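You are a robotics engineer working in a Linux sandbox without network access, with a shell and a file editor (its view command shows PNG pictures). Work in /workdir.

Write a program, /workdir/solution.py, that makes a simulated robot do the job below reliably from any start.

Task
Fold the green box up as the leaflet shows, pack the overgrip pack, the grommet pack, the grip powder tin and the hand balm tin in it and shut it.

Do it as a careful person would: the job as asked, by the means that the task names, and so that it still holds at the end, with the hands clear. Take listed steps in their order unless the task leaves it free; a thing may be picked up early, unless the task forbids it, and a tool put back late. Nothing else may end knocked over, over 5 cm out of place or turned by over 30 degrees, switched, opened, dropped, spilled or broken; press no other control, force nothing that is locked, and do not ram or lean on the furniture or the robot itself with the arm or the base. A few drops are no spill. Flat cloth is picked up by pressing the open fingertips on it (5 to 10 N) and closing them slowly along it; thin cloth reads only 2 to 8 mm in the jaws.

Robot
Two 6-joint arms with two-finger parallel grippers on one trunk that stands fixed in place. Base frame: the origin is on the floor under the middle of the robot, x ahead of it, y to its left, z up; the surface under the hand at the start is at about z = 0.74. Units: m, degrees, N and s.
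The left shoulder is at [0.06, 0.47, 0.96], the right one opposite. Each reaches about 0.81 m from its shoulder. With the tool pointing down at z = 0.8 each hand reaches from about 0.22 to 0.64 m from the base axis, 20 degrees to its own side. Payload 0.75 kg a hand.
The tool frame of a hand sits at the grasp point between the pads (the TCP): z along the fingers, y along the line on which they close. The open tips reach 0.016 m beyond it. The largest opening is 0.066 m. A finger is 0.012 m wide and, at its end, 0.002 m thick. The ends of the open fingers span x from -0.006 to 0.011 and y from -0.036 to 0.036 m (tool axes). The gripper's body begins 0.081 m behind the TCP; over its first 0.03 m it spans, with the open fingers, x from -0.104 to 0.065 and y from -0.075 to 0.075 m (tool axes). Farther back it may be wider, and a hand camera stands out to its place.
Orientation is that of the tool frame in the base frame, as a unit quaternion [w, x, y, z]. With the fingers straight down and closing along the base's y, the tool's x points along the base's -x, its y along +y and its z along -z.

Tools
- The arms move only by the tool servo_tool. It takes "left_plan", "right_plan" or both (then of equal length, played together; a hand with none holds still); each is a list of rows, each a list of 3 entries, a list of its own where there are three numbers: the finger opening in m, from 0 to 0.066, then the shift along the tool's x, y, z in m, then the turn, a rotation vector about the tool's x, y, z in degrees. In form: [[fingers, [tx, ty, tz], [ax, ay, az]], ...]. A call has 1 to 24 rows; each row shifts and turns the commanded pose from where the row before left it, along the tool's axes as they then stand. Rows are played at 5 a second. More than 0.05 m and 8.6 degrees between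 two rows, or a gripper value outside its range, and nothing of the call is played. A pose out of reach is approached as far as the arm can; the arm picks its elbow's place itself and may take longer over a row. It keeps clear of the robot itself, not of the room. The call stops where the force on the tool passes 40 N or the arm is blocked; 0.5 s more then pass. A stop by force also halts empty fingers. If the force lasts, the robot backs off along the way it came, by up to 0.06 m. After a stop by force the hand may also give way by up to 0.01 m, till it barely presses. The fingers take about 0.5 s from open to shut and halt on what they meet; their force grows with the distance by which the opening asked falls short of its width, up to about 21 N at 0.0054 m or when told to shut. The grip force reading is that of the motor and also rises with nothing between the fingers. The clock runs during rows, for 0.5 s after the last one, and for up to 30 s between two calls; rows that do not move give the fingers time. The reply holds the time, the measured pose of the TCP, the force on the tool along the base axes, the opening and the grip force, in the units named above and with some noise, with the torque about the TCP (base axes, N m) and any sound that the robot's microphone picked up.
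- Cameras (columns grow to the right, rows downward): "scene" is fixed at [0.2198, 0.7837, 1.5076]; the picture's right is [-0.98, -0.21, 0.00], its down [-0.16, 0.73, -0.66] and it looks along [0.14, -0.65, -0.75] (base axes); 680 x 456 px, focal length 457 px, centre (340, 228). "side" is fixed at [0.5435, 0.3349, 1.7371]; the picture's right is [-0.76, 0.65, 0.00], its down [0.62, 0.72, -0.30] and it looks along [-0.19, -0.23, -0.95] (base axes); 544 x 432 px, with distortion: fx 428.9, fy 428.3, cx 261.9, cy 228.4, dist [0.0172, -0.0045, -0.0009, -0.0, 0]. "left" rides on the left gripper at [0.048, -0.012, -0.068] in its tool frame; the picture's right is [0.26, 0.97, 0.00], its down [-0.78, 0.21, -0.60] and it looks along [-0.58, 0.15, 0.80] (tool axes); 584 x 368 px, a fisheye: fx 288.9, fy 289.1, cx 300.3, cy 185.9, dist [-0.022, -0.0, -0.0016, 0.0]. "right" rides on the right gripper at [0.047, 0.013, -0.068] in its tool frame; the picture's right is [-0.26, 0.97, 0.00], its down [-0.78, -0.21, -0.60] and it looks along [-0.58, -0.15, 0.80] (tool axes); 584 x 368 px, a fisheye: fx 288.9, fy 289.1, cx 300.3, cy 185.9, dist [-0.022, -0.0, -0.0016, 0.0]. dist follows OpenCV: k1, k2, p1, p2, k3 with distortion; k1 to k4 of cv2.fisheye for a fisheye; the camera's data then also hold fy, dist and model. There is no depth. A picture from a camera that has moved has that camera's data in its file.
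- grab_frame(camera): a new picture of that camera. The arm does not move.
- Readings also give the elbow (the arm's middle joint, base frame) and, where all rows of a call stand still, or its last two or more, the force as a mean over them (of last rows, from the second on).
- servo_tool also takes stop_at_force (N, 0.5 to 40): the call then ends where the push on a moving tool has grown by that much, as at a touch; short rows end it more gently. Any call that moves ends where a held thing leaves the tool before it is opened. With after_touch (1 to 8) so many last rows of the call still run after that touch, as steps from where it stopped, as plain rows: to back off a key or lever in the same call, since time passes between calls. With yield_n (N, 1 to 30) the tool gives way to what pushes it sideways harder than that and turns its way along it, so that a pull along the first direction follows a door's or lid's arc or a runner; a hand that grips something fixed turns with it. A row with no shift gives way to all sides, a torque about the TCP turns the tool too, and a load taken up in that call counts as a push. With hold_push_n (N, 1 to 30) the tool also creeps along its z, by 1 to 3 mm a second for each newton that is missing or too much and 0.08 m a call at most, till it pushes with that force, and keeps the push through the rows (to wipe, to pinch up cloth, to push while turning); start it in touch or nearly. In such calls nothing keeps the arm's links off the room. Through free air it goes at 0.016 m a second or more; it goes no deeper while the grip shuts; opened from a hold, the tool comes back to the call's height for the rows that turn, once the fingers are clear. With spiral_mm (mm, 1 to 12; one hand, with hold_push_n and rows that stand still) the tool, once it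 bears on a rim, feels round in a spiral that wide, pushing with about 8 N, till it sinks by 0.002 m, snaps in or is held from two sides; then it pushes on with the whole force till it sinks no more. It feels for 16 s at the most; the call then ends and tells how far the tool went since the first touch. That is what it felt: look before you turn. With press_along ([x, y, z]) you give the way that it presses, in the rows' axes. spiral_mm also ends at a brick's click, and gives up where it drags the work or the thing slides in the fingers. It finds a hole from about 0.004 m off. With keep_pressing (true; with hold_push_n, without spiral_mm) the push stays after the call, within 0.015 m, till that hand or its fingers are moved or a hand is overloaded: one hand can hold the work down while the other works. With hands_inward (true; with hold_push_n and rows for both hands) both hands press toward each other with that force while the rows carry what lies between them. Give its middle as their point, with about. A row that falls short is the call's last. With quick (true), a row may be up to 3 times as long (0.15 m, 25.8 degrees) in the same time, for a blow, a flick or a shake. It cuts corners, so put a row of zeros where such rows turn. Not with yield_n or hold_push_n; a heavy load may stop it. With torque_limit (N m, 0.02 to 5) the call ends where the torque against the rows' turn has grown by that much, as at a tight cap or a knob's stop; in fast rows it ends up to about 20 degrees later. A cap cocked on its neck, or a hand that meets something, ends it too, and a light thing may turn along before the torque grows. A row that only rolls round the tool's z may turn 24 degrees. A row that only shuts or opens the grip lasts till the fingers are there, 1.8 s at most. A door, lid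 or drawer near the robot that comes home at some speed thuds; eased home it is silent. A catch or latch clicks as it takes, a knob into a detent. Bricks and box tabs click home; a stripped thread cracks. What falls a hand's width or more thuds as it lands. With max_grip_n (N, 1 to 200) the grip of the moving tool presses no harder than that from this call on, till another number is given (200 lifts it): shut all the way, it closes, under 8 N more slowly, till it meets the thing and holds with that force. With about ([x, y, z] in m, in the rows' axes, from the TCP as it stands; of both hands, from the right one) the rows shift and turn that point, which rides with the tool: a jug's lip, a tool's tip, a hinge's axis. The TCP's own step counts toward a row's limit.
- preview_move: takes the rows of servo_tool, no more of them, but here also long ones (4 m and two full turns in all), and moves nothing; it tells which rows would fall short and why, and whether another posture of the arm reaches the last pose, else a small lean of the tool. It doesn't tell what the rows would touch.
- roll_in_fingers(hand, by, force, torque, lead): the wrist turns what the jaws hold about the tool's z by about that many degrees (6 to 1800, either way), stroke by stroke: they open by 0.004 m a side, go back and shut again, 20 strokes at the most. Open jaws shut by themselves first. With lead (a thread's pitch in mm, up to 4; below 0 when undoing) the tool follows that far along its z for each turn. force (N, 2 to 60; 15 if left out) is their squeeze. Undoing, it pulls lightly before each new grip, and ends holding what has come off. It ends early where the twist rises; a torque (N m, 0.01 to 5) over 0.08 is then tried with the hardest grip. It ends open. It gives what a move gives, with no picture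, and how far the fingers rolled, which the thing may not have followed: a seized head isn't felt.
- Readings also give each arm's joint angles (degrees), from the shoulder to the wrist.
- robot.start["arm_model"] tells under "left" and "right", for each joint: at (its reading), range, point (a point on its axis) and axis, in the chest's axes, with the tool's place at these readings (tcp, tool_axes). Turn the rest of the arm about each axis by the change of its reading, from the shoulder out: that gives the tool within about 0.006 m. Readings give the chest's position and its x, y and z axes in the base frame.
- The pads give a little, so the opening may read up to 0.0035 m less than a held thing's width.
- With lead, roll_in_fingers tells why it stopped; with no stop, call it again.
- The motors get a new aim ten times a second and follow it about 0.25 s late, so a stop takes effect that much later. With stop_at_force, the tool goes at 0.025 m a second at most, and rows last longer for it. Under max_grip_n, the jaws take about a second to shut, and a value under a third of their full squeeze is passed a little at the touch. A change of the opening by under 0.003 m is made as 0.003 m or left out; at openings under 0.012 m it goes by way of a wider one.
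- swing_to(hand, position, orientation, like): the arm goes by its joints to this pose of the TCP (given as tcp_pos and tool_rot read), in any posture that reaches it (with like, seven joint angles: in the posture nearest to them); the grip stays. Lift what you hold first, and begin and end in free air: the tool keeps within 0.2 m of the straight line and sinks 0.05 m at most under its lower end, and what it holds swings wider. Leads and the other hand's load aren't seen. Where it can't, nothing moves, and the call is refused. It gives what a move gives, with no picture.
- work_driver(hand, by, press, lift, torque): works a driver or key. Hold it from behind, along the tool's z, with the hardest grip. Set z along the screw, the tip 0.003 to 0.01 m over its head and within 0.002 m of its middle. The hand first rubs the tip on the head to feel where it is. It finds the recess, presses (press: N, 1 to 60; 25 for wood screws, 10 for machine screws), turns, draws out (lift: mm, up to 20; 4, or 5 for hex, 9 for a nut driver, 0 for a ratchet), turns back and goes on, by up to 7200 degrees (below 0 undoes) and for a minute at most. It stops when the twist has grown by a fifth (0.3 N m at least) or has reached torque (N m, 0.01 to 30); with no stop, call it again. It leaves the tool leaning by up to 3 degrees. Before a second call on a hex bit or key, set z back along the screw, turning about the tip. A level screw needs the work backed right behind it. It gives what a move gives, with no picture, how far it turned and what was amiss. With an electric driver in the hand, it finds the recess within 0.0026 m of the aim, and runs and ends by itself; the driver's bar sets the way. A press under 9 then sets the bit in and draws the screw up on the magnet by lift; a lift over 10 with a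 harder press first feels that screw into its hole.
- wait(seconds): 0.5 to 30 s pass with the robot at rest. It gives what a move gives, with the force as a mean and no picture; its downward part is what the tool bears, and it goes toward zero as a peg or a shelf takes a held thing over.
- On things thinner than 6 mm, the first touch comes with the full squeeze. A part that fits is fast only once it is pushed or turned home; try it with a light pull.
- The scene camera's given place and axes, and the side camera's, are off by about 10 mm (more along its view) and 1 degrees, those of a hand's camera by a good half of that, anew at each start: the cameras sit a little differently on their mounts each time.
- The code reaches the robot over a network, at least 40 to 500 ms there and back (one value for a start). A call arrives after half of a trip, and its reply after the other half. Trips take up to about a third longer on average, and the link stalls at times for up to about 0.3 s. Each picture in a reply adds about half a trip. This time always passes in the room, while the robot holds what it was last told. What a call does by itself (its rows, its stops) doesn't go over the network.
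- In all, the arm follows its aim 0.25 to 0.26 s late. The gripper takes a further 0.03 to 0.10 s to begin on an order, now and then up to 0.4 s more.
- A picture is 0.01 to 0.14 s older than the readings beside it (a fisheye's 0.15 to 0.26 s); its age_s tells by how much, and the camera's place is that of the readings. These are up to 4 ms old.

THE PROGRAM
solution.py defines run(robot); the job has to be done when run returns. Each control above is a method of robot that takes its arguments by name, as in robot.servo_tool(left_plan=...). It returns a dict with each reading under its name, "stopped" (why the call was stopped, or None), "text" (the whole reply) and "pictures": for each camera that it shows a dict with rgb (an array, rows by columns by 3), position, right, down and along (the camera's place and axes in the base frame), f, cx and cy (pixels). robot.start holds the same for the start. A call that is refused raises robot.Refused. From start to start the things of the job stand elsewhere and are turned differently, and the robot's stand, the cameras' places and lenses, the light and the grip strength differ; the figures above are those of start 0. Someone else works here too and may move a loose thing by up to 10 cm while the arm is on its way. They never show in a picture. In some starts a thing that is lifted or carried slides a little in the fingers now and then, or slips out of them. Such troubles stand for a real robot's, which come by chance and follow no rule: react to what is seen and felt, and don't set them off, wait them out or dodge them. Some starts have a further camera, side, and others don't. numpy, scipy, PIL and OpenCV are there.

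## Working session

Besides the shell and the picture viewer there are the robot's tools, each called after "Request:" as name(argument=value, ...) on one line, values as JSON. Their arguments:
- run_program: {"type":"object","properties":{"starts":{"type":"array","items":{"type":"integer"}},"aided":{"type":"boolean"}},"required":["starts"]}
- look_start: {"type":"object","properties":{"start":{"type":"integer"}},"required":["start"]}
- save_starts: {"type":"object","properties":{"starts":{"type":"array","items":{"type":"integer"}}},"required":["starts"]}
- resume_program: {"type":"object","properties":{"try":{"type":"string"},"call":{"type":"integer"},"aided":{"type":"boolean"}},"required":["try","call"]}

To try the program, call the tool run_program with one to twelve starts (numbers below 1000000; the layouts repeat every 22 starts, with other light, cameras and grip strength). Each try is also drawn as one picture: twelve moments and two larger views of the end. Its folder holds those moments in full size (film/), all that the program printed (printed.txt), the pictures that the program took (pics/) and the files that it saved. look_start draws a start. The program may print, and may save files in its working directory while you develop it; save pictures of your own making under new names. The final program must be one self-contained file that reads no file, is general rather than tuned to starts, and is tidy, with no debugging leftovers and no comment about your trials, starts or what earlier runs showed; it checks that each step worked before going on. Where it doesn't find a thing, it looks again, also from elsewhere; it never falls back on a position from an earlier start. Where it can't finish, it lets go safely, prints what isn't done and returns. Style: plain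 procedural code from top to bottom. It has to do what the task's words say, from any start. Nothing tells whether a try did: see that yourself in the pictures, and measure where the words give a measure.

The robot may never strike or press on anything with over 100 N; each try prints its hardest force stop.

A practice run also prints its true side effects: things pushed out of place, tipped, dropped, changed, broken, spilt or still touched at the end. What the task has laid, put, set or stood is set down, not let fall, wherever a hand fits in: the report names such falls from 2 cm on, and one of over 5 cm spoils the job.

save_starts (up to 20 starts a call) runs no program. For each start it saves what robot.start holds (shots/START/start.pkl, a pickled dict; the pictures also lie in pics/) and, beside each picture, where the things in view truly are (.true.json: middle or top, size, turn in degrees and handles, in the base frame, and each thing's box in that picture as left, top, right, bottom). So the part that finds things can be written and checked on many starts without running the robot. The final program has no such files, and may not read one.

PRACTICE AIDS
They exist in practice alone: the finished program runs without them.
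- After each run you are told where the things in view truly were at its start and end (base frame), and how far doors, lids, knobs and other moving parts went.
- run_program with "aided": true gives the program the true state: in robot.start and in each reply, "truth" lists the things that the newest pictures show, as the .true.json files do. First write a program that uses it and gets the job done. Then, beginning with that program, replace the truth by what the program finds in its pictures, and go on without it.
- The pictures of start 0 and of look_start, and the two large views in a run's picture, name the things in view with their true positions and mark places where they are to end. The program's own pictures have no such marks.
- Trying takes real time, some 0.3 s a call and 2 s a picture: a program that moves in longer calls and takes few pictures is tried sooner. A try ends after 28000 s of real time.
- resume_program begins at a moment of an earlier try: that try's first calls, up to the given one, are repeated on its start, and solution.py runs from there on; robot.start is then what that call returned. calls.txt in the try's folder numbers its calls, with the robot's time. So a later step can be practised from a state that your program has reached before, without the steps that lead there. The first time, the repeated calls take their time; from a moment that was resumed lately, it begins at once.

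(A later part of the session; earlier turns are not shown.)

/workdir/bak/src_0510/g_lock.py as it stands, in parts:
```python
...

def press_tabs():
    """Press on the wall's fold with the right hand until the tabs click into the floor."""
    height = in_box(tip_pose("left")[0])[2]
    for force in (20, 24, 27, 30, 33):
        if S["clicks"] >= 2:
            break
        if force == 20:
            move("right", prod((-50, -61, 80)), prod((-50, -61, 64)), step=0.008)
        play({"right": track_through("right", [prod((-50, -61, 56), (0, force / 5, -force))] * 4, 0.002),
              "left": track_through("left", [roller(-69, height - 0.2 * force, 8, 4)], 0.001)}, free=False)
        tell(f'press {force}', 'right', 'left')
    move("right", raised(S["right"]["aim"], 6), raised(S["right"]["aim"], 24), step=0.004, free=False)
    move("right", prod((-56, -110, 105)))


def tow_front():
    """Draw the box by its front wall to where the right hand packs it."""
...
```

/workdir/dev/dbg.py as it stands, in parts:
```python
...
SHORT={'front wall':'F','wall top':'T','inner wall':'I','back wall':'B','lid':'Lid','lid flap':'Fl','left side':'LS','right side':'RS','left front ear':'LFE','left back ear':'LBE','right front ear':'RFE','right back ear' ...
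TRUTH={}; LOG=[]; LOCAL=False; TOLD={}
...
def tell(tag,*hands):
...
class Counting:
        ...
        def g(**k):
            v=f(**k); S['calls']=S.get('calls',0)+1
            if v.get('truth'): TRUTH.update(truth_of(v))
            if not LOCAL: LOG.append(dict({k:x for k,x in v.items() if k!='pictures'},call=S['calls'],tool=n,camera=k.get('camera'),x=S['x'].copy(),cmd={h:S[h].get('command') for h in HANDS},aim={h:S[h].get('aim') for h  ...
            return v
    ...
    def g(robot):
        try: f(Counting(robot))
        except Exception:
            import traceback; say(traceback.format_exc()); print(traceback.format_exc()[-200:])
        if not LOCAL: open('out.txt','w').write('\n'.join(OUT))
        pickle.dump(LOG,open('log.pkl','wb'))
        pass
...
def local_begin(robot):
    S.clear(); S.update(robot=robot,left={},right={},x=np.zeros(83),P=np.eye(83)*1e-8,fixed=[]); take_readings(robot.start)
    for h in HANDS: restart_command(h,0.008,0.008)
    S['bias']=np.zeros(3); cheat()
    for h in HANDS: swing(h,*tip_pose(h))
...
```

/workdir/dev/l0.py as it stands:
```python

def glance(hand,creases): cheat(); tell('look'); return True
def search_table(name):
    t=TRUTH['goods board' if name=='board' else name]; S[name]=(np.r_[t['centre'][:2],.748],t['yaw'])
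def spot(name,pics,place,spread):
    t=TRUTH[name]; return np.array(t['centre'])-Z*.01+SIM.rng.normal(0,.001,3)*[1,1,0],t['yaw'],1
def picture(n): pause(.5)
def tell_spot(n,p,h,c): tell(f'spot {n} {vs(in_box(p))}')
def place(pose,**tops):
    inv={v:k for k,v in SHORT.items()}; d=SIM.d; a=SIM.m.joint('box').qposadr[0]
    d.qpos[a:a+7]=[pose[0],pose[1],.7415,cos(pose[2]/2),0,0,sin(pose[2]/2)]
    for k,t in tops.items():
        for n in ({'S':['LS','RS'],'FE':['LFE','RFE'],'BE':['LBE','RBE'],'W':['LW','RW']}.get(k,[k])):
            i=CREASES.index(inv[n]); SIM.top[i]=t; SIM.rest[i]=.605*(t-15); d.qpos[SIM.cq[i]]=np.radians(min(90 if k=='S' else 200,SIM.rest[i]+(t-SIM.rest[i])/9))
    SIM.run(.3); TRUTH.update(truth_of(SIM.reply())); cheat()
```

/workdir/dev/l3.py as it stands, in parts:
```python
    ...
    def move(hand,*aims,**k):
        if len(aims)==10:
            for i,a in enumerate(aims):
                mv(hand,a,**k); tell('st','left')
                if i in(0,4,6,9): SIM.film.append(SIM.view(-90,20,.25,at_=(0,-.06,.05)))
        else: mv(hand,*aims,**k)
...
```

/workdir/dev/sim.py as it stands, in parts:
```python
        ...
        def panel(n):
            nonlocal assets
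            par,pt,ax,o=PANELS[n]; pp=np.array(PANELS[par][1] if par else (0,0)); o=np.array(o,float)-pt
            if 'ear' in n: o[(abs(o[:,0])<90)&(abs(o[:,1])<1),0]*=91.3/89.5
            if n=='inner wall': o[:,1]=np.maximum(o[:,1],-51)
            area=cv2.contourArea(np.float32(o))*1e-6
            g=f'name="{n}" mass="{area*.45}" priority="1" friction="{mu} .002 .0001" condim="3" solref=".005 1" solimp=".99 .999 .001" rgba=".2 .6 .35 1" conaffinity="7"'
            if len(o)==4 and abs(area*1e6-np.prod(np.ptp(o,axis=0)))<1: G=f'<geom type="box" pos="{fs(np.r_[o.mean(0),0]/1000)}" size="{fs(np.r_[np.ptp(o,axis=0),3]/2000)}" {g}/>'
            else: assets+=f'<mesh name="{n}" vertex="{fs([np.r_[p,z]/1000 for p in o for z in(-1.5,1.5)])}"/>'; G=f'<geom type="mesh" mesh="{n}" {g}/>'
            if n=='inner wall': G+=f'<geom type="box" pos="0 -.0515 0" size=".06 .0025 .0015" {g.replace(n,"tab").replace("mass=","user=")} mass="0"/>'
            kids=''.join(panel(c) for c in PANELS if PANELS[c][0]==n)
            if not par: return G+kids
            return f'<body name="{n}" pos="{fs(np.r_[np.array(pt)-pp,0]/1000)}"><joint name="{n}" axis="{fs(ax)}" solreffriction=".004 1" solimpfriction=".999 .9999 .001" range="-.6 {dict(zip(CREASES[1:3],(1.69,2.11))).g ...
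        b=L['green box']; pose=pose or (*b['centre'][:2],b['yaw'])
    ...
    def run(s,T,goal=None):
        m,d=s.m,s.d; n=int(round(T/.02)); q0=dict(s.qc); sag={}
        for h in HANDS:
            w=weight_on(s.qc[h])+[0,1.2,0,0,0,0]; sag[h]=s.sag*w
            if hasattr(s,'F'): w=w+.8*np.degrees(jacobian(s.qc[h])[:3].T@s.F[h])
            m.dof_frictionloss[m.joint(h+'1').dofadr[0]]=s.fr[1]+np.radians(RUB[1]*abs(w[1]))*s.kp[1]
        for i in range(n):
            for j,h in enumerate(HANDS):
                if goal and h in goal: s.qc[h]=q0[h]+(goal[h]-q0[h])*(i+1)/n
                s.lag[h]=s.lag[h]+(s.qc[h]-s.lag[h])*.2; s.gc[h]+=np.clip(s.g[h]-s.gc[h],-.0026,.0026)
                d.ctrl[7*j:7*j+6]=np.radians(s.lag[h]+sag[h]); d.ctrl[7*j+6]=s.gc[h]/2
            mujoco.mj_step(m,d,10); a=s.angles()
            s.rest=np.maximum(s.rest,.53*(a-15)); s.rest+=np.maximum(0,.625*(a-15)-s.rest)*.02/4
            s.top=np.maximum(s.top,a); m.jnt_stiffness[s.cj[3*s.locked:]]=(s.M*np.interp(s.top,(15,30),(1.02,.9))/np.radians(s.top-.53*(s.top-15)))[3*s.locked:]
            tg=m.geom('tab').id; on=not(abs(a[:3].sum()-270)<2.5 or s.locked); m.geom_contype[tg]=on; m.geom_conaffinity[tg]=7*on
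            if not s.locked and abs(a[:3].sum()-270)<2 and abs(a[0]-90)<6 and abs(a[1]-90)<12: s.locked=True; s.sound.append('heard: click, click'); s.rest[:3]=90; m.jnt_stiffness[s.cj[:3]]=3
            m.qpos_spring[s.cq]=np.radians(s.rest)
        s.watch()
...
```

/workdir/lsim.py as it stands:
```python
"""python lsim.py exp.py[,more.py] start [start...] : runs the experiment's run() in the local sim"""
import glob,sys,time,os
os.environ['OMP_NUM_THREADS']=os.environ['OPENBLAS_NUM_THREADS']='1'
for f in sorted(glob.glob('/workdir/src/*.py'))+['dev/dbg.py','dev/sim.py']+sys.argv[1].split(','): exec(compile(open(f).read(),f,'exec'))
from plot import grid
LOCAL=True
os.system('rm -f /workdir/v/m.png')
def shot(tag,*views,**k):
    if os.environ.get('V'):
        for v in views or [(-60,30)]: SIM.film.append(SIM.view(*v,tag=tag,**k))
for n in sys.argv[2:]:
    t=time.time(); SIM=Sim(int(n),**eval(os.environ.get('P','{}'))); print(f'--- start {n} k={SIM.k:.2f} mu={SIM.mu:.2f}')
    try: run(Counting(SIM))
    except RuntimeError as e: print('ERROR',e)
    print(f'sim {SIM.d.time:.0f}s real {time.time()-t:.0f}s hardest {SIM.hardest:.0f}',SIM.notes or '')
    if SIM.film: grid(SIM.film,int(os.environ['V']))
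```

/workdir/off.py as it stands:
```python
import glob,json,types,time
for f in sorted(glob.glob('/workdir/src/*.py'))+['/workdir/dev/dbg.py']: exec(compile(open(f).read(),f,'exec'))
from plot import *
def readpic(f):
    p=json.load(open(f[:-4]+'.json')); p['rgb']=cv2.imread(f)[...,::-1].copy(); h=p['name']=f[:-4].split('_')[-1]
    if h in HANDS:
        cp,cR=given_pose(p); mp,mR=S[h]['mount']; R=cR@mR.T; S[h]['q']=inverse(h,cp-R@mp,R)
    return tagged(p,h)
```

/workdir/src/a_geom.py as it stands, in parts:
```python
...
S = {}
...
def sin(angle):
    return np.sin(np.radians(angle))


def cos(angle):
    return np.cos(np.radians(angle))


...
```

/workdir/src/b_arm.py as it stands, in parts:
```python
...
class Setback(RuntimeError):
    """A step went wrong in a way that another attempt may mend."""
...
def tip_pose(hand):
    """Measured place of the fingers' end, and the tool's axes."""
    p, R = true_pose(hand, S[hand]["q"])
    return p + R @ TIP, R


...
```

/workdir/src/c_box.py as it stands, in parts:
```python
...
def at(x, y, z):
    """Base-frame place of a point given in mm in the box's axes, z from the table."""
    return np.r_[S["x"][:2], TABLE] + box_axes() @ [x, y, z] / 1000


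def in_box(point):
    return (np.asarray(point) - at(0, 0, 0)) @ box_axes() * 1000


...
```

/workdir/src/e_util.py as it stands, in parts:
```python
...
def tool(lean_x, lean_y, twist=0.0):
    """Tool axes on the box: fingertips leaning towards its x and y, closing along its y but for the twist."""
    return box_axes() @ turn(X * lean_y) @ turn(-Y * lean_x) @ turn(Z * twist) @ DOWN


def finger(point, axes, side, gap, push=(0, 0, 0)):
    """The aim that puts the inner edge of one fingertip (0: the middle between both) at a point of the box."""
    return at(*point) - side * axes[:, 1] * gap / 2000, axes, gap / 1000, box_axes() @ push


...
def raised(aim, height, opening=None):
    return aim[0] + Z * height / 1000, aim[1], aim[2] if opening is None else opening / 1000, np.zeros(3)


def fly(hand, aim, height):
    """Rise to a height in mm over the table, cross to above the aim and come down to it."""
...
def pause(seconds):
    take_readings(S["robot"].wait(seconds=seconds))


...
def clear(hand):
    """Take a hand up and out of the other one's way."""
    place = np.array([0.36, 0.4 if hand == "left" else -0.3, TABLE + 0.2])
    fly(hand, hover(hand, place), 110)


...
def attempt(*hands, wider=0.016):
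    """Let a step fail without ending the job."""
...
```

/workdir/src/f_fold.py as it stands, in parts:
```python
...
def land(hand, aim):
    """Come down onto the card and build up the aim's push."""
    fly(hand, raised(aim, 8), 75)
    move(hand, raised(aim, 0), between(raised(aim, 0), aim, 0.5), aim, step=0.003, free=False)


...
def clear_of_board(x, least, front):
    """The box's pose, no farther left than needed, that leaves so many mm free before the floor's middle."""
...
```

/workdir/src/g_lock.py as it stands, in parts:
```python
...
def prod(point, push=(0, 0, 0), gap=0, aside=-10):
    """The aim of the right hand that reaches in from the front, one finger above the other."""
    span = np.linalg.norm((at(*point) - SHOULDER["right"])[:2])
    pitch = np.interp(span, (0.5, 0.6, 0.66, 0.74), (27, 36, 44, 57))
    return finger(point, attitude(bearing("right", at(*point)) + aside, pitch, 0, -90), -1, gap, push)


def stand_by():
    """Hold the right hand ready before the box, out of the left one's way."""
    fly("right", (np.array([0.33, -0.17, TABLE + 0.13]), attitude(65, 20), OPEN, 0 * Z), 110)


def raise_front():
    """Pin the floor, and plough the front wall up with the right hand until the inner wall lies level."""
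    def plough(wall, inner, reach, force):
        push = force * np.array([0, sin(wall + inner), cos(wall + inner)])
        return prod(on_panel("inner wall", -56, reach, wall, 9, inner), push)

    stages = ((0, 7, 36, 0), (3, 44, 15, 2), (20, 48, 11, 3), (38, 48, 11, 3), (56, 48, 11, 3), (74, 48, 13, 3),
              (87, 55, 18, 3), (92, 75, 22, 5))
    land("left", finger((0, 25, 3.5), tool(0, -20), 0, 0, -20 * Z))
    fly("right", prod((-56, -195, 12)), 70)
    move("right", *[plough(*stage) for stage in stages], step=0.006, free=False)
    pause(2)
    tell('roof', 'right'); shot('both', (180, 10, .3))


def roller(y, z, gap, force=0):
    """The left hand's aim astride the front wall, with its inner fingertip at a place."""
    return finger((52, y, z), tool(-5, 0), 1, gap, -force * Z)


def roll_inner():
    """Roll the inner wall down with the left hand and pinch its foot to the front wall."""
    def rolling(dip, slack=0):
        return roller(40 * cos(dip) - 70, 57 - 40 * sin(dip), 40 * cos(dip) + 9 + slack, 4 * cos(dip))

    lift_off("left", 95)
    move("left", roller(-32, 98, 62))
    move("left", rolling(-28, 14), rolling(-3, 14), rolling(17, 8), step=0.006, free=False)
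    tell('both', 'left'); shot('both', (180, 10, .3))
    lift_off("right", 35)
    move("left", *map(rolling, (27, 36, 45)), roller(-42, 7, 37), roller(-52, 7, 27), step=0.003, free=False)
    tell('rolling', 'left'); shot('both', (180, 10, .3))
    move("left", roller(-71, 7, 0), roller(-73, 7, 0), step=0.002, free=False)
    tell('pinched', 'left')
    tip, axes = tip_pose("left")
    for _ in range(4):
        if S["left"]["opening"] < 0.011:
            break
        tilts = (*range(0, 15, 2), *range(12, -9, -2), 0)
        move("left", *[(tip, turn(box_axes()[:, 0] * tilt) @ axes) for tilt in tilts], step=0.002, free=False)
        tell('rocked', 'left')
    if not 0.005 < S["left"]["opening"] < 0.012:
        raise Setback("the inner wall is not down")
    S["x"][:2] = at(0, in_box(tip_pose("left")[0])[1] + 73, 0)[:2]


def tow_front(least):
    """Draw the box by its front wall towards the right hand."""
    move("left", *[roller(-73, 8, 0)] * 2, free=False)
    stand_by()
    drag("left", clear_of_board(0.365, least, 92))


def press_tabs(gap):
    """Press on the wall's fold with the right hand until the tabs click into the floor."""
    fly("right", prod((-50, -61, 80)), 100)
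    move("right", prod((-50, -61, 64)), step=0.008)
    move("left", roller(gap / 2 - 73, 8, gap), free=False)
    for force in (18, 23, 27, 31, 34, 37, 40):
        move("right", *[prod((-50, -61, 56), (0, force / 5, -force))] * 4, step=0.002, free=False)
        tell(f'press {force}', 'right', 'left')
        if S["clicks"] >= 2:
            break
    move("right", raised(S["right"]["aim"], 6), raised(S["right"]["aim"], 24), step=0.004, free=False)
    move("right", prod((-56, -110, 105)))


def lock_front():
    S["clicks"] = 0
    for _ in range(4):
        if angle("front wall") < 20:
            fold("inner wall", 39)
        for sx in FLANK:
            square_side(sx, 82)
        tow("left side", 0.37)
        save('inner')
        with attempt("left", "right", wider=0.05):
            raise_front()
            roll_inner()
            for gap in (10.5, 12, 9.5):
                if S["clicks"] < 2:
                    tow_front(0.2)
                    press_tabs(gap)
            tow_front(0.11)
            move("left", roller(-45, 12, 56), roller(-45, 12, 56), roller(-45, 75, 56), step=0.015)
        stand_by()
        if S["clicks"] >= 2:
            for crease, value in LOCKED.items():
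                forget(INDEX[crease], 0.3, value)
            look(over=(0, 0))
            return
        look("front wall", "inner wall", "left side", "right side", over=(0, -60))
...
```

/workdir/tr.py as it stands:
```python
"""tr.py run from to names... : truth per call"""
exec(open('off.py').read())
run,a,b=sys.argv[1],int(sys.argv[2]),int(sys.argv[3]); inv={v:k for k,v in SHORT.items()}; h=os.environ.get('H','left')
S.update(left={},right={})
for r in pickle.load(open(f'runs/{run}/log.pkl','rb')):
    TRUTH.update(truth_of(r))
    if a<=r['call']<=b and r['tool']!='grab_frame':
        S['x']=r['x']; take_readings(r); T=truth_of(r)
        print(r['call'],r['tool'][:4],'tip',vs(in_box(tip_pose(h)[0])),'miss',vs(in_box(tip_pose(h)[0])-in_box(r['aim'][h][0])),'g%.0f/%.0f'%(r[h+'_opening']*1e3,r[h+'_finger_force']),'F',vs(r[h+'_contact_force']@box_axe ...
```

```bash
cd /workdir && sed -n '11p;25,30p' dev/sim.py | cut -c1-900
python - <<'E'
import re
s=open('dev/sim.py').read()
s=s.replace("(1.69,2.11)","(1.69,3.1)")
s=s.replace("tg=m.geom('tab').id; on=not(abs(a[:3].sum()-270)<2.5 or s.locked)","cs=np.cumsum(a[:3]); fy,fz=-cos(cs)@[53,6.8,52],sin(cs)@[53,6.8,52]; tg=m.geom('tab').id; s.inslot=5<fy<7.5 or getattr(s,'inslot',0) and fz<3.2; on=not(s.inslot or s.locked)\n            d.xfrc_applied[m.body('inner wall').id]=0; d.qfrc_applied[m.jnt_dofadr[s.cj[1:3]]]=np.clip(fy-7.5,0,1)*.5*s.inslot\n            pass")
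s=s.replace("if not s.locked and abs(a[:3].sum()-270)<2 and abs(a[0]-90)<6 and abs(a[1]-90)<12:","if not s.locked and s.inslot and fz<2.2 and cs[2]>250:")
s=s.replace('pos="0 -.0515 0" size=".06 .0025 .0015"','pos="0 -.0514 0" size=".06 .0025 .0015"')
open('dev/sim.py','w').write(s)
E
cat > dev/l4.py <<'E'

def run(robot):
    local_begin(robot); search_table('board'); clear('right')
    r,f=eval(os.environ['R']); SIM.M[2]=.16/r**.5; SIM.M[1]=SIM.M[2]*r; SIM.M[0]=f; print('T/I',r,'M',SIM.M[:3]*1e3)
    for _ in range(3): place(clear_of_board(.37,.2,215),**eval(os.environ.get('C','dict(S=145,FE=150,BE=150)')),**{'T' if r<1 else 'I':72}); TOLD.update({SHORT[n]:TRUTH[n]['now'] for n in SHORT if n in TRUTH})
    lock_front()
E
R=1.8,.24 P="dict(mu=.6)" ./par dev/l0.py,dev/l4.py 10 4 | ./flt 150 | head -n 60
```

```text
    def __init__(s,start,k=None,mu=None,err=1.0,pose=None):
            def J(i,ax): return f'<joint name="{h}{i}" axis="{fs(ax)}" frictionloss="{fr[i]}" solreffriction=".004 1" solimpfriction=".999 .9999 .001" damping="{s.kp[i]*.09}" armature="{[.1,.4,.4,.14,.05,.02][i]}"/>'
            own='contype="2" conaffinity="5"' if h=='left' else 'contype="4" conaffinity="3"'
            e=np.array([sin(CRANK),0,cos(CRANK)])*UPPER
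            def box(n,lo,hi): lo,hi=np.array(lo)/1000,np.array(hi)/1000; return f'<geom name="{h} {n}" type="box" pos="{fs((lo+hi)/2)}" size="{fs((hi-lo)/2)}" mass=".1" {own} rgba=".35 .35 .38 1"/>'
            F=''.join(f'<body gravcomp="1"><joint name="{h}f{sg}" type="slide" axis="0 {sg} 0" range="0 .0335" armature=".24" damping="60"/><geom name="{h} finger{sg}" type="mesh" mesh="f{sg}" mass=".08" {own} rgba="{".5 .3 .3" if sg>0 else ".3 .3 .5"} 1"/><geom name="{h} finger pad{sg}" type="box" pos=".004 {sg*.0008} .0053" size=".0048 .0008 .0098" mass="0" {own}/></body>' for sg in(1,-1))
            body+=f'''<body pos="{fs(SHOULDER[h])}" gravcomp="1">{J(0,Z)}<geom type="sphere" size=".04" mass=".5" {own} rgba=".3 .3 .3 1"/><body gravcomp="1">{J(1,Y)}<geom name="{h} upper" type="capsule" fromto="0 0 0 {fs(e)}" size=".03" mass=".8" {own} rgba=".3 .3 .3 1"/>
--- start 10 k=0.19 mu=0.60
T/I 1.8 M [240. 214.7 119.3]
[8] upright: T=9 I=84 x=370 y=199 yaw=-8 |l miss -1,-0,-0 g20/3 |F/L1:19 I/L-1:5 
[10] look: T=1 I=48 y=201 
[18] roof: F=85 T=8 I=85 |r miss 3,-2,-2 g-2/15 |floor/L1:20 floor/L-1:2 I/R-1:4 
[21] both: F=76 I=99 y=203 |l miss -1,-2,-2 g56/1 |L-1/T:2 I/R-1:3 
[23] rolling: F=80 T=2 I=52 B=-1 RS=81 RFE=87 x=367 y=216 yaw=-6 tilt=41 |l miss 3,-6,15 g35/21 |L1/RS:4 L1/RFE:28 I/L-1:22 
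[24] pinched: F=83 RS=78 x=364 y=208 yaw=-2 tilt=44 |l miss 6,-1,15 g33/21 |L1/RS:6 L1/RFE:32 I/L-1:19 
[26] rocked: F=90 T=4 I=48 RFE=90 y=204 yaw=3 tilt=34 |l miss 8,-1,13 g18/21 |L1/RFE:26 L-1/T:7 I/L-1:13 
[27] rocked: I=46 x=368 y=206 yaw=-1 tilt=39 |l miss 7,-3,13 g18/21 |L1/RFE:27 L-1/T:3 I/L-1:18 
[28] rocked: x=374 y=208 yaw=-6 tilt=46 |l miss 4,-6,11 g17/21 |L1/RFE:26 I/L-1:22 
[29] rocked: I=49 y=205 tilt=50 |l miss 4,-10,12 g15/21 |L1/RFE:22 I/L-1:23 
[29] SETBACK the inner wall is not down: 
[39] look: F=44 T=1 I=56 RFE=77 x=380 y=228 yaw=-9 tilt=0 
[45] look: F=40 I=58 B=-0 RS=84 RFE=80 x=374 !!{'inner wall/left d405': (4.1), 'left d405/tab': (7.5)} 
[48] pinched: LS=89 x=373 |l miss 1,-1,0 g3/21 |L1/LS:21 L-1/LS:22 
[51] look: LS=87 x=367 y=201 
[59] roof: F=90 T=6 I=84 RS=81 RFE=91 yaw=-8 |r miss -1,-2,-2 g-2/16 |floor/L1:20 floor/L-1:2 I/R-1:4 
[62] both: F=88 T=8 I=107 RS=83 RFE=89 |l miss -1,-1,-1 g55/0 |I/L1:4 
[64] rolling: F=90 T=14 I=132 RS=85 y=198 |l miss 1,0,4 g34/21 |L1/tab:23 F/L-1:22 
[65] pinched: y=191 |l miss 4,2,3 g34/21 |L1/tab:23 F/L-1:22 
[66] rocked: T=20 I=130 x=369 y=192 tilt=2 |l miss 1,-0,-0 g32/21 |L1/tab:23 F/L-1:23 
[67] rocked: T=23 x=368 |l miss 1,-1,1 g30/21 |L1/tab:23 F/L-1:23 
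[68] rocked: T=25 |l miss 1,-0,0 g29/21 |L1/tab:23 F/L-1:23 
[69] rocked: |l miss -0,-0,-1 g29/21 |L1/tab:23 F/L-1:23 
[69] SETBACK the inner wall is not down: 
[79] look: F=52 T=7 I=86 RFE=88 y=229 yaw=-5 tilt=0 
ERROR the front wall does not lock
sim 221s real 29s hardest 25 
--- start 4 k=0.19 mu=0.60
T/I 1.8 M [240. 214.7 119.3]
[8] upright: T=9 I=84 x=370 y=264 yaw=-8 |l miss -2,1,-1 g20/4 |F/L1:26 I/L-1:6 
[10] look: T=2 I=48 
[18] roof: F=86 T=8 I=87 |r miss 1,-1,-4 g-2/15 |floor/L1:24 floor/L-1:6 I/R-1:5 
[21] both: F=75 I=102 y=266 |l miss -2,-1,-2 g55/1 |L-1/T:2 I/R-1:3 
[23] rolling: F=82 T=2 I=59 RS=80 RFE=88 x=368 y=282 tilt=36 |l miss 0,-1,9 g33/23 |left fisheye/tab:28 L1/RFE:22 L-1/T:11 I/L-1:19 !!{'left fisheye/t
[24] pinched: F=86 I=58 RS=77 x=364 y=273 yaw=-4 tilt=40 |l miss 3,4,10 g31/24 |left fisheye/tab:22 L1/RFE:25 L-1/T:10 I/L-1:17 !!{'left fisheye/tab':
[26] rocked: F=90 T=-3 I=32 RFE=90 x=368 tilt=21 |l miss 4,-2,14 g14/24 |left fisheye/tab:20 L1/RFE:27 L-1/T:21 I/L-1:4 !!{'left fisheye/tab': (46.4)}
[27] rocked: T=-6 I=37 B=-2 Lid=-2 tilt=13 |l miss 7,0,15 g11/24 |left fisheye/tab:16 L1/RFE:27 F/L-1:24 !!{'left fisheye/tab': (52.5)} 
[30] STOP: T=1 I=42 y=269 tilt=19 !!{'left fisheye/tab': (10.7)} force 
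[30] SETBACK force: force 
[40] look: F=52 I=44 B=0 Lid=-0 RFE=81 x=372 y=278 yaw=-5 tilt=0 
[42] STOP: F=49 T=6 I=101 B=-1 RFE=77 x=398 y=354 yaw=4 tilt=13 force 
[42] SETBACK force: force 
[47] look: T=2 I=62 x=396 y=361 tilt=0 
[53] look: F=43 RS=86 RFE=83 x=389 !!{'inner wall/left d405': (5.3), 'left d405/tab': (8.1)} 
[56] pinched: LS=90 x=385 |l miss -0,-1,-1 g3/24 |L1/LS:24 L-1/LS:24 
[59] look: LS=87 x=367 y=266 yaw=-8 
[67] roof: F=90 T=6 I=88 RS=84 RFE=90 |r miss -0,-1,-5 g-2/15 |floor/L1:23 floor/L-1:5 I/R-1:5 
[70] both: F=86 T=8 I=109 |l miss -1,-1,-2 g55/0 |I/L1:3 L1/tab:1 I/R-1:1 
[72] rolling: F=90 T=13 I=137 RS=87 y=264 tilt=6 |l miss -0,0,-1 g32/19 |L1/tab:21 F/L-1:20 
[73] pinched: x=364 y=257 |l miss -1,1,-0 g32/24 |floor/L1:4 L1/tab:28 F/L-1:25 
[74] rocked: |l miss -0,0,-0 g31/24 |floor/L1:7 L1/tab:30 F/L-1:25 
[75] rocked: tilt=4 |l miss 0,0,-1 g31/24 |floor/L1:4 L1/tab:27 F/L-1:26 
[76] rocked: |l miss -0,1,-1 g31/24 |floor/L1:4 L1/tab:27 F/L-1:26 
[77] STOP: T=47 I=132 B=2 LS=89 LBE=81 RBE=86 RW=2 y=266 force 
[77] SETBACK force: force 
[87] look: F=52 T=20 I=91 B=-0 LS=87 LFE=88 RFE=88 y=282 yaw=-6 tilt=0 
ERROR the front wall does not lock
sim 234s real 30s hardest 205 
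```

```bash
cd /workdir && ./lg 056_start24 345 447 | cut -c1-2200; H=right python tr.py 056_start24 362 368 F T I
```

```text
[350] look 0.83 err -4,-1,-0 T~-0(9) I~72(1): LS=86 x=381 y=212 tilt=0  [360] look 0.75 0.76 0.76 err -3,-1,-1 T~-0(9) I~70(1): RS=87 x=369 y=214  [366] STOP: x=376 y=228 stopped in row 5 (right hand): the force on the tool passed its limit at 45 N  [366] SETBACK stopped in row 5 (right hand): the force on the tool passed its limit at 45 N  [380] look 0.87 err -2,-2,-1 T~-0(10) I~17(1): x=380 y=241  [384] STOP: T=37 I=21 y=244 stopped in row 19 (left hand): the held thing left the tool; the commanded pose is now the measured one  [384] rocked: |l miss 0,0,0 g52/1 F -5,2,2 stopped in row 19 (left hand): the held thing left the tool; the commanded pose is now the measured one  [391] look 0.87 err -2,-2,-1 T~-0(16) I~23(6): T=16 I=6 RS=85 RFE=83 x=382  [395] STOP: T=30 I=20 LBE=87 y=251 stopped in row 19 (left hand): the held thing left the tool; the commanded pose is now the measured one  [395] rocked: |l miss 0,0,0 g48/6 F -4,0,3 stopped in row 19 (left hand): the held thing left the tool; the commanded pose is now the measured one  [402] look 0.87 err -2,-2,-0 T~-0(14) I~21(6) LS~76(85): T=14 I=6 RS=83 RFE=80 x=384  [406] rocked: T=48 I=22 RBE=84 |l miss -2,-1,-1 g51/0 F 7,-8,17  [413] look 0.87 err -2,-3,-0 T~-0(23) I~33(8) LS~75(85): T=23 I=8  [418] upright: T=66 I=22 |l miss -1,1,0 g19/0 F 8,-8,14  [424] look 0.89 err -2,-1,-0 T~-0(35) I~44(9) LS~77(85) LFE~79(84): T=35 I=9 y=255  [434] look 0.90 err -3,-2,-0 T~-0(34) I~44(9): x=391 y=253  [437] pinched: LS=89 x=389 |l miss 1,0,0 g2/24 F -8,4,1  [444] look 0.89 err -3,-2,-0 T~-0(34) I~44(9): LS=86 x=371 y=202  
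362 serv tip 83,-508,201 miss 1,-2,1 g66/0 F -0,1,0 q 30,1,109,-1,67,2 box 369,214,-9 F=0 T=9
363 serv tip 83,-508,201 miss 1,-2,1 g66/0 F 1,-0,0 q 30,1,109,-1,67,2 box 369,214,-9 F=0 T=9
364 serv tip -59,-198,63 miss -3,-3,-7 g0/18 F -2,-12,4 q 70,32,99,-18,17,119 box 369,214,-9 F=0 T=9 I=1
365 serv tip -57,-196,8 miss -1,-1,-4 g0/18 F -2,-11,7 q 70,39,99,-29,11,130 box 369,214,-9 F=0 T=9 I=1
366 serv tip -55,-186,5 miss 1,-95,-64 g0/0 F -0,7,-1 q 70,41,97,-31,11,132 box 376,228,-9 F=-0 T=10 I=1
367 serv tip -55,-187,4 miss -0,-1,-0 g0/0 F -0,6,-3 q 70,41,97,-31,11,132 box 380,241,-9 F=0 T=10 I=1
368 serv tip -55,-187,5 miss -0,-1,-0 g0/0 F 1,7,-2 q 70,41,97,-31,11,132 box 380,241,-9 F=0 T=10 I=1
```

```bash
cd /workdir && cat t27.py && ./lg 056_start24 325 351 | cut -c1-900 && sed -n '/^def box_edges/,/^def spot/p' src/d_see.py
```

```text
exec(open('replay.py').read().split("if __name")[0])
run,st,want=sys.argv[1],sys.argv[2],int(sys.argv[3]); inv={v:k for k,v in SHORT.items()}; cr=[inv[c] for c in sys.argv[4:]]
S.update(pickle.load(open(f'runs/{run}/{st}.pkl','rb'))); TRUTH.update(S['truth']); L=pickle.load(open(f'runs/{run}/log.pkl','rb'))
for call,pics in looks(run):
    if call!=want: continue
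    S['x']=[r for r in L if r['call']==want][0]['x'].copy(); print('before',vs(S['x'][3:17]))
    locate(pics,cr); print('after ',vs(S['x'][3:17]),'%.2f'%agreement(pics)); print('truth ',vs([TRUTH[n]['now'] for n in CREASES]))
    grid([overlay(p) for p in pics],3); break
[328] look 0.88 err -3,-1,-0 T~-0(6) I~5(-1): x=368  [333] rocked: T=9 I=1 y=215 |l miss -2,-1,-1 g53/0 F 4,-7,18  [340] look 0.60 0.60 0.60 err 2,-3,-1 T~-0(9) I~99(1): x=370 yaw=-9 tilt=4  [350] look 0.83 err -4,-1,-0 T~-0(9) I~72(1): LS=86 x=381 y=212 tilt=0  
def box_edges(pic, x, reach):
    """Misses between the card's modelled and seen edges, and their slopes by the estimate."""
    shown, found, miss, points, pull = find_rims(pic, x, reach)
    frames = panel_frames(x)
    H = -np.c_[pull, np.radians(np.cross(points - camera_pose(pic, x)[0], pull))] @ pic["slopes"]
    H[:, :2] = pull[:, :2]
    for number, name in enumerate(PANELS):
        on = RIM_PANEL == number
        while name:
            parent, point, axis, _ = PANELS[name]
            origin, R = frames[name]
            motion = np.cross(R @ axis, points[on] - origin - R @ np.r_[point, 0] / 1000)
            H[on, INDEX.get(name, 2)] = np.radians((motion * pull[on]).sum(1))
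            name = parent
    known = ~H[:, np.diag(S["P"]) > 400].any(1)
    pic["agreement"] = (found & known & (abs(miss) < 2)).sum(), (shown & known).sum()
    return miss[found & known], H[found & known]


def fit(pics, edges, reaches):
    """Correct the estimate so that modelled edges fall on seen ones."""
    forget(PART["jitter"], JITTER, 0)
    for pic in pics:
        pic["slopes"] = camera_slopes(pic, S["x"])
    root = np.linalg.cholesky(S["P"])
    u = np.zeros(len(root))
    for reach in reaches:
        miss, H = map(np.concatenate, zip(*[edges(pic, S["x"] + root @ u, reach) for pic in pics]))
        H = H @ root
        wanted = miss + H @ u
        for width in (reach, reach / 2, reach / 4, reach / 5, reach / 5):
            weight = 1 / (1 + ((wanted - H @ u) / width) ** 2) / max(1, reach / 5) ** 2
            knowledge = np.eye(len(u)) + H.T @ (H * weight[:, None])
            u = np.linalg.solve(knowledge, H.T @ (weight * wanted))
    S["x"] = S["x"] + root @ u
    S["P"] = root @ np.linalg.solve(knowledge, root.T)


def agreement(pics):
    """The share of the card's edges that the last fit found where they should be."""
    found, shown = np.sum([pic["agreement"] for pic in pics], 0)
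    return found / (shown + 15)


def search_box(pics, spread, turns):
    """Put the box, in its present shape, where it covers the most green and the least bare table."""
    frames = panel_frames(np.r_[0, 0, 0, S["x"][3:]])
    spots = np.array([frames[name][0] + frames[name][1] @ [x, y, 0] / 1000
                      for name, (_, _, _, outline) in PANELS.items()
                      for x in range(-128, 129, 32) for y in range(-176, 305, 32)
                      if cv2.pointPolygonTest(np.float32(outline), (x, y), False) > 0])
    steps = np.arange(-spread, spread, 0.008)
    places = np.stack(np.meshgrid(S["x"][0] + steps, S["x"][1] + steps, [0]), -1).reshape(-1, 1, 3)
    headings = S["x"][2] + np.arange(-turns, turns + 1, 3)
    scores = np.zeros((len(headings), len(places)))
    for pic in pics:
        green = greenness(pic["rgb"])
        votes = np.float32(green > 0.07) - ((green < 0.03) & (pic["rgb"][..., 0] > 90))
        for score, heading in zip(scores, headings):
            score += sample(votes, project(pic, camera_pose(pic), places + spots @ turn(Z * heading).T)).sum(1)
    i, j = np.unravel_index(scores.argmax(), scores.shape)
    forget(PART["box"], [0.02, 0.02, 5], [*places[j, 0, :2], headings[i]])


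def support(pics, angles, rims=True):
    """How well the pictures bear out the chosen edges when some creases stand at other angles."""
    x = S["x"].copy()
    x[[INDEX[crease] for crease in angles]] = list(angles.values())
    return sum(((found / (1 + (miss / 3) ** 2) - 0.35 * shown) * rims) @ np.linalg.norm(pull, axis=1) / 1000
               for shown, found, miss, _, pull in (find_rims(pic, x, 6) for pic in pics))


def search_crease(crease, pics):
    """Set a crease to the angle at which its panel's cut edges show best."""
    own = RIM_CUT & (RIM_PANEL == list(PANELS).index(crease))
    least = -15 if "ear" in crease else max(-15, min(angle(crease), 90) - 40)
    best = max(np.arange(least, 106, 2.5), key=lambda a: support(pics, {crease: a}, own) - 0.03 * abs(a - angle(crease)))
    forget(INDEX[crease], 4, best)


def locate(pics, creases=()):
    """Fit the box to fixed cameras' pictures and, last, a hand's; the creases named may be at any angle."""
    for crease in creases:
        forget(INDEX[crease], 30)
    for views, reaches in ((pics[:-1], (16, 10, 6, 3)), (pics, (12, 6, 4))):
        forget(PART["box"], [0.01, 0.01, 3])
        fit(views, box_edges, reaches)
    loosen(PART["creases"], [0 if locked(name) else min(1.5, 0.03 * abs(angle(name))) for name in CREASES])
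    for crease in creases:
        search_crease(crease, pics)
    for views, reaches in ((pics, (5, 3)), (pics[-1:], (5, 3))):
        loosen(PART["box"], [0.001, 0.001, 0.1])
        fit(views, box_edges, reaches)


def likeness(name, rgb):
    """How much each pixel looks like a thing's colour."""
    logs = np.log(rgb + 10)
    if name == "board":
        return 4 * (logs[..., 0] - logs[..., 1]).clip(0, None)
    if name not in TINT:
        return (2 * logs.min(-1) - logs.max(-1)).clip(4, None)
    hue, saturation, value = cv2.split(cv2.cvtColor(rgb, cv2.COLOR_RGB2HSV))
    middle, spread, least = TINT[name]
    bleached = rgb[..., 1] > 235
    return np.float32((abs(hue - middle) < spread) & (saturation > least - 0.45 * least * bleached) & (value > 30))


def outline_of(name):
    """Points round a thing's foot, and the outward way at each."""
    length, width, _ = np.array(SIZE[name]) / 1000
    if "tin" in name:
        out = np.array([turn(Z * a)[:, 0] for a in range(0, 360, 18)])
        return out * length / 2, out
    out = np.repeat([X, Y, -X, -Y], 5, 0)
    return (out + np.cross(Z, out) * np.tile(np.linspace(-0.8, 0.8, 5), 4)[:, None]) * [length, width, 0] / 2, out


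def spot(name, pics, place, spread):
```

```bash
cd /workdir && python tr.py 056_start24 329 350 F T I LS RS; python t27.py 056_start24 fold_ears 340 I
```

```text
329 serv tip 2,-159,77 miss 2,-1,2 g66/0 F -13,15,0 q -55,39,74,-1,66,-49 box 368,210,-8 F=-0 T=6 I=-1 LS=70 RS=72
330 serv tip 0,-158,10 miss 0,0,0 g66/0 F 0,-1,5 q -55,46,77,-1,58,-49 box 368,210,-8 F=-0 T=6 I=-1 LS=70 RS=72
331 serv tip -0,-158,2 miss -0,1,0 g66/0 F 3,-3,20 q -55,46,77,-1,57,-49 box 368,210,-8 F=-0 T=6 I=-1 LS=70 RS=72
332 serv tip -2,-148,21 miss -2,-1,-1 g53/0 F 5,-6,16 q -41,36,106,-71,32,23 box 368,215,-8 F=-0 T=9 I=1 LS=70 RS=72
333 serv tip -2,-146,22 miss -2,-1,-1 g53/0 F 4,-7,18 q -40,36,108,-79,34,32 box 368,215,-8 F=-0 T=9 I=1 LS=70 RS=72
334 wait tip -2,-146,21 miss -2,-0,-2 g52/0 F 2,-6,18 q -40,36,108,-79,34,32 box 368,215,-8 F=-0 T=9 I=1 LS=70 RS=72
335 serv tip -2,-150,26 miss -2,-0,-1 g64/0 F -3,2,3 q -40,36,107,-78,34,30 box 368,215,-8 F=-0 T=9 I=1 LS=70 RS=72
336 serv tip -2,-150,49 miss -2,-1,-2 g66/0 F 12,-8,-10 q -40,33,107,-73,35,25 box 373,214,-10 F=-0 T=9 I=1 LS=70 RS=72
339 wait tip -2,-150,50 miss -2,-0,-2 g66/0 F 10,-7,-9 q -40,33,107,-73,35,25 box 370,215,-9 F=-0 T=9 I=1 LS=70 RS=72
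341 serv tip -92,-0,76 miss 1,-0,1 g63/0 F 11,-7,-5 q -47,11,124,-3,44,51 box 370,215,-8 F=1 T=9 I=1 LS=70 RS=72
342 serv tip -93,0,11 miss -1,0,0 g63/0 F 1,0,6 q -47,21,126,-3,32,51 box 370,215,-8 F=1 T=9 I=1 LS=70 RS=72
343 serv tip -93,0,3 miss -0,0,0 g62/0 F 1,-2,20 q -47,22,126,-2,30,51 box 370,215,-8 F=1 T=9 I=1 LS=70 RS=72
344 serv tip -79,-0,3 miss 1,-0,0 g36/0 F 10,-7,4 q -46,23,124,-2,31,53 box 381,212,-9 F=0 T=9 I=1 LS=86 RS=72
345 serv tip -79,-0,71 miss 0,-0,-2 g36/0 F -0,1,-10 q -46,13,122,-2,44,52 box 381,212,-9 F=0 T=9 I=1 LS=86 RS=72
346 serv tip -56,1,111 miss 0,1,1 g66/0 F -11,7,-0 q -42,11,116,-3,52,-34 box 381,212,-9 F=0 T=9 I=1 LS=86 RS=72
349 wait tip -55,1,111 miss 1,1,1 g66/0 F -10,4,-0 q -42,11,116,-3,52,-34 box 381,212,-9 F=0 T=9 I=1 LS=86 RS=72
before -0,-0,5,-0,0,0,71,85,88,-0,73,85,84,-0
after  -0,-0,99,-0,0,0,68,85,88,-0,69,86,83,-0 0.59
truth  -0,9,1,-0,0,0,70,85,87,0,72,85,84,0
```

View /workdir/v/m.png

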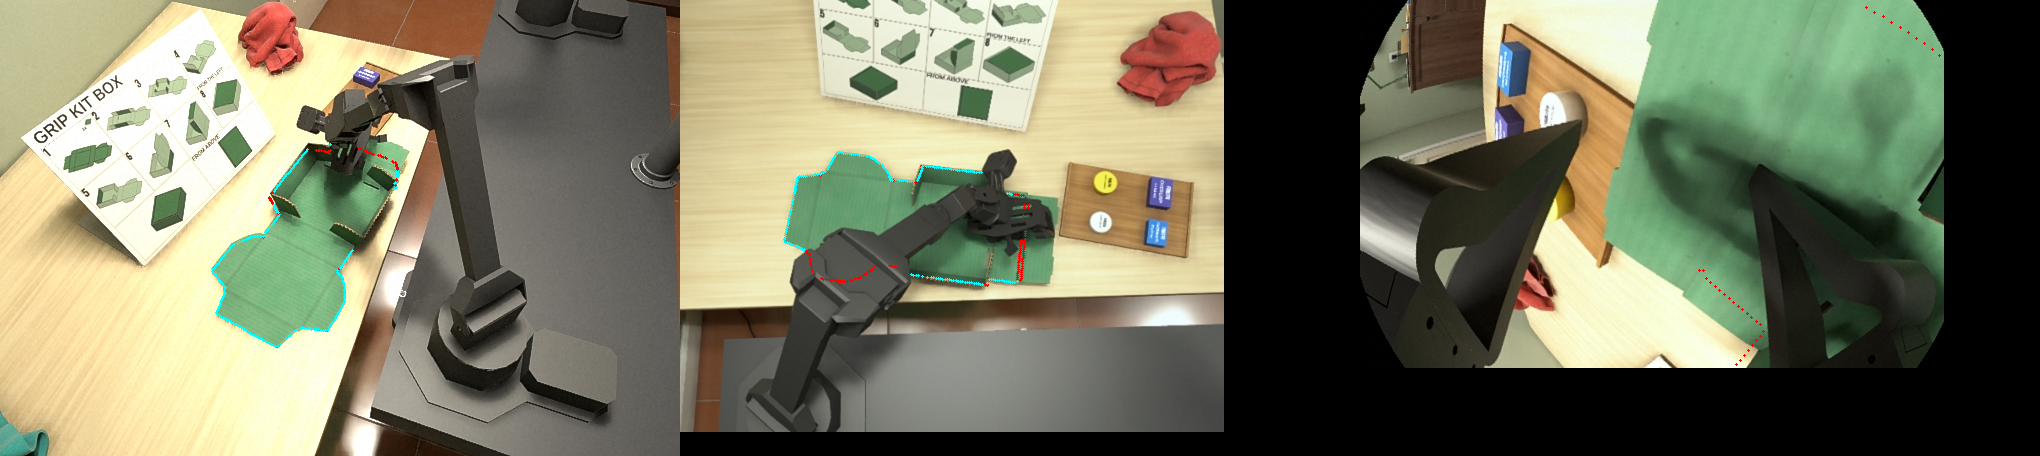

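```bash
cd /workdir
python - <<'E'
s=open('src/g_lock.py').read()
a=s.index("    stages = ((0, 7, 36, 0)"); b=s.index("def roller")
s=s[:a]+'''    land("left", finger((0, 25, 3.5), tool(0, -20), 0, 0, -22 * Z))
    fly("right", prod((-56, -195, 12)), 70)
    move("right", plough(0, 5, 36, 0), plough(0, 50, 8, 2), *[plough(wall, 50, 8, 3) for wall in range(10, 90, 15)],
         plough(92, 48, 9, 6), step=0.006, free=False)
    pause(6)
    tell('wall', 'right')
    move("right", plough(92, 58, 13, 6), plough(92, 75, 19, 6), step=0.003, free=False)
    pause(2)
    tell('roof', 'right'); shot('both', (180, 10, .3))


'''+s[b:]
a=s.index('    move("left", *map(rolling, (27, 36, 45))'); b=s.index('    S["x"][:2] = at(0, in_box(tip_pose("left")')
s=s[:a]+'''    move("left", *map(rolling, range(27, 83, 9)), roller(-71, 17, 0), roller(-73, 17, 0), step=0.003, free=False)
    tell('rolled', 'left'); shot('both', (180, 10, .3))
    for gap in (37, 30, 30):
        if S["left"]["opening"] > 0.012:
            move("left", roller(gap - 79, 17, gap), roller(gap - 79, 7, gap), step=0.004, free=False)
            tell('deep', 'left')
            move("left", roller(-52, 7, 27), roller(-71, 7, 0), roller(-73, 7, 0), step=0.003, free=False)
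            tell('pinched', 'left')
    if not 0.0065 < S["left"]["opening"] < 0.012:
        raise Setback("the inner wall is not down")
'''+s[b:]
a=s.index("def press_tabs"); b=s.index("def lock_front")
s=s[:a]+'''def press_tabs():
    """Press on the wall's fold while the left hand draws the tabs over their slots and lets them sink."""
    fly("right", prod((-50, -61, 80)), 100)
    move("right", prod((-50, -61, 64)), step=0.008)
    for force, gap in ((20, 9.5), (26, 11), (31, 9.5), (34, 11), (36, 9.5), (38, 12)):
        move("right", *[prod((-50, -61, 56), (0, force / 5, -force))] * 4, step=0.002, free=False)
        for opening in (0, gap):
            move("left", *[roller(opening / 2 - 73, 8, opening)] * 3, free=False)
        tell(f'press {force}', 'right', 'left')
        if S["clicks"] >= 2:
            break
    move("right", raised(S["right"]["aim"], 6), raised(S["right"]["aim"], 24), step=0.004, free=False)
    move("right", prod((-56, -110, 105)))


'''+s[b:]
s=s.replace('''            for gap in (10.5, 12, 9.5):
                if S["clicks"] < 2:
                    tow_front(0.2)
                    press_tabs(gap)
''','''            for _ in range(3):
                if S["clicks"] < 2:
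                    tow_front(0.2)
                    with attempt("right"):
                        press_tabs()
''')
s=s.replace('''    move("left", *[roller(-73, 8, 0)] * 2, free=False)
    stand_by()''','''    move("left", roller(-67, in_box(S["left"]["aim"][0])[2], 12), free=False)
    move("left", roller(-67, 8, 12), step=0.003, free=False)
    move("left", *[roller(-73, 8, 0)] * 2, free=False)
    tell('regrip', 'left')
    stand_by()''')
open('src/g_lock.py','w').write(s)
E
cat > lk <<'E'
#!/bin/bash
# lk "ratio,Mf,mu,start" ...
printf '%s\n' "$@" | xargs -P2 -I{} bash -c 'IFS=, read r f m s <<< "{}"; R=$r,$f P="dict(mu=$m)" python lsim.py dev/l0.py,${L:-dev/l4.py} $s > v/k_{}.txt 2>&1'
for a in "$@"; do echo -n "## $a: "; if [ -n "$FULL" ]; then cat v/k_$a.txt | ./flt 150; else grep -E "wall:|roof|both|rolled|deep|pinched|regrip|press|SETBACK|ERROR|Error|hardest" v/k_$a.txt | grep -v "pinched: [LR]S" | sed -E 's/\|r miss [^|]*//; s/\|l miss [-0-9,]+ (g[-0-9]+)[^[]*/\1 /; s/\|.*//; s/ (L|R)[A-Z]+=[-0-9]+//g; s/ (x|y|yaw|B)=[-0-9]+//g; s/\[[0-9]+\] //; s/sim.*hardest/H/' | head -n ${HEAD:-16} | tr '\n' ' ' | sed -E 's/ +/ /g'; echo; fi; done
E
chmod +x lk; ./lk 1.8,.24,.6,10 1.8,.27,.45,4 2.2,.24,.7,5 .65,.2,.5,3 1,.16,.6,7 1.3,.25,.36,1
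```

```text
## 1.8,.24,.6,10: wall: F=86 T=6 I=70 roof: F=90 T=8 I=80 both: F=87 I=107 g55 rolled: F=91 T=43 I=134 g10 regrip: I=136 g8 press 20: T=50 I=127 g11 press 26: tilt=5 g12 press 31: T=55 I=125 tilt=9 g12 press 34: tilt=11 g13 press 36: T=57 I=123 g13 press 38: g14 regrip: T=49 I=130 tilt=0 g8 press 20: T=54 I=123 g10 press 26: T=60 I=117 g11 press 31: T=64 I=116 g10 press 34: g11 
## 1.8,.27,.45,4: wall: F=89 T=6 I=66 roof: F=90 T=9 I=83 both: F=78 I=104 g55 rolled: F=71 T=2 I=50 g19 deep: F=44 I=72 g38 pinched: F=56 T=4 g26 deep: F=50 T=2 I=76 g31 pinched: F=55 T=4 I=73 g26 deep: F=50 T=2 I=75 g31 pinched: F=56 T=3 I=71 g25 SETBACK the inner wall is not down: wall: F=88 T=4 I=72 roof: F=90 T=6 I=89 both: F=77 T=7 I=102 g55 rolled: F=73 T=0 I=46 g16 deep: F=41 I=71 g38 
## 2.2,.24,.7,5: wall: F=80 T=6 I=80 roof: F=90 I=84 both: F=80 I=103 g55 rolled: F=90 T=3 I=56 tilt=36 g22 deep: F=49 T=1 I=62 tilt=2 g40 pinched: F=83 I=58 tilt=35 g32 deep: F=64 tilt=13 g34 pinched: F=79 T=3 tilt=27 g31 deep: F=57 tilt=1 g33 pinched: F=79 I=57 tilt=24 g29 SETBACK the inner wall is not down: wall: F=90 T=3 I=68 roof: T=5 I=89 both: F=79 I=106 g55 rolled: F=69 T=3 I=54 g22 deep: F=50 I=73 g38 
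## .65,.2,.5,3: wall: F=80 T=70 I=5 roof: F=91 I=8 both: F=89 T=94 I=12 g55 rolled: I=69 g20 deep: I=55 g37 pinched: F=90 T=91 I=90 g9 [['heard: click, click']] regrip: g9 H 27 
## 1,.16,.6,7: wall: F=91 T=12 I=51 roof: T=15 I=70 both: I=97 g55 rolled: T=50 I=130 g8 regrip: T=53 I=127 g8 press 20: T=58 I=121 tilt=4 g10 press 26: F=89 T=92 I=89 Lid=-1 g11 [['heard: click, click']] regrip: T=90 I=91 Lid=0 tilt=0 g9 H 32 
## 1.3,.25,.36,1: wall: F=90 T=8 I=59 roof: T=11 I=78 both: F=81 I=107 g55 rolled: F=90 T=49 I=130 g8 regrip: T=52 I=128 g8 press 20: T=59 I=119 g10 press 26: T=63 I=114 g12 press 31: T=77 I=103 g10 press 34: T=92 I=89 g11 regrip: T=90 I=91 g9 H 32 
```

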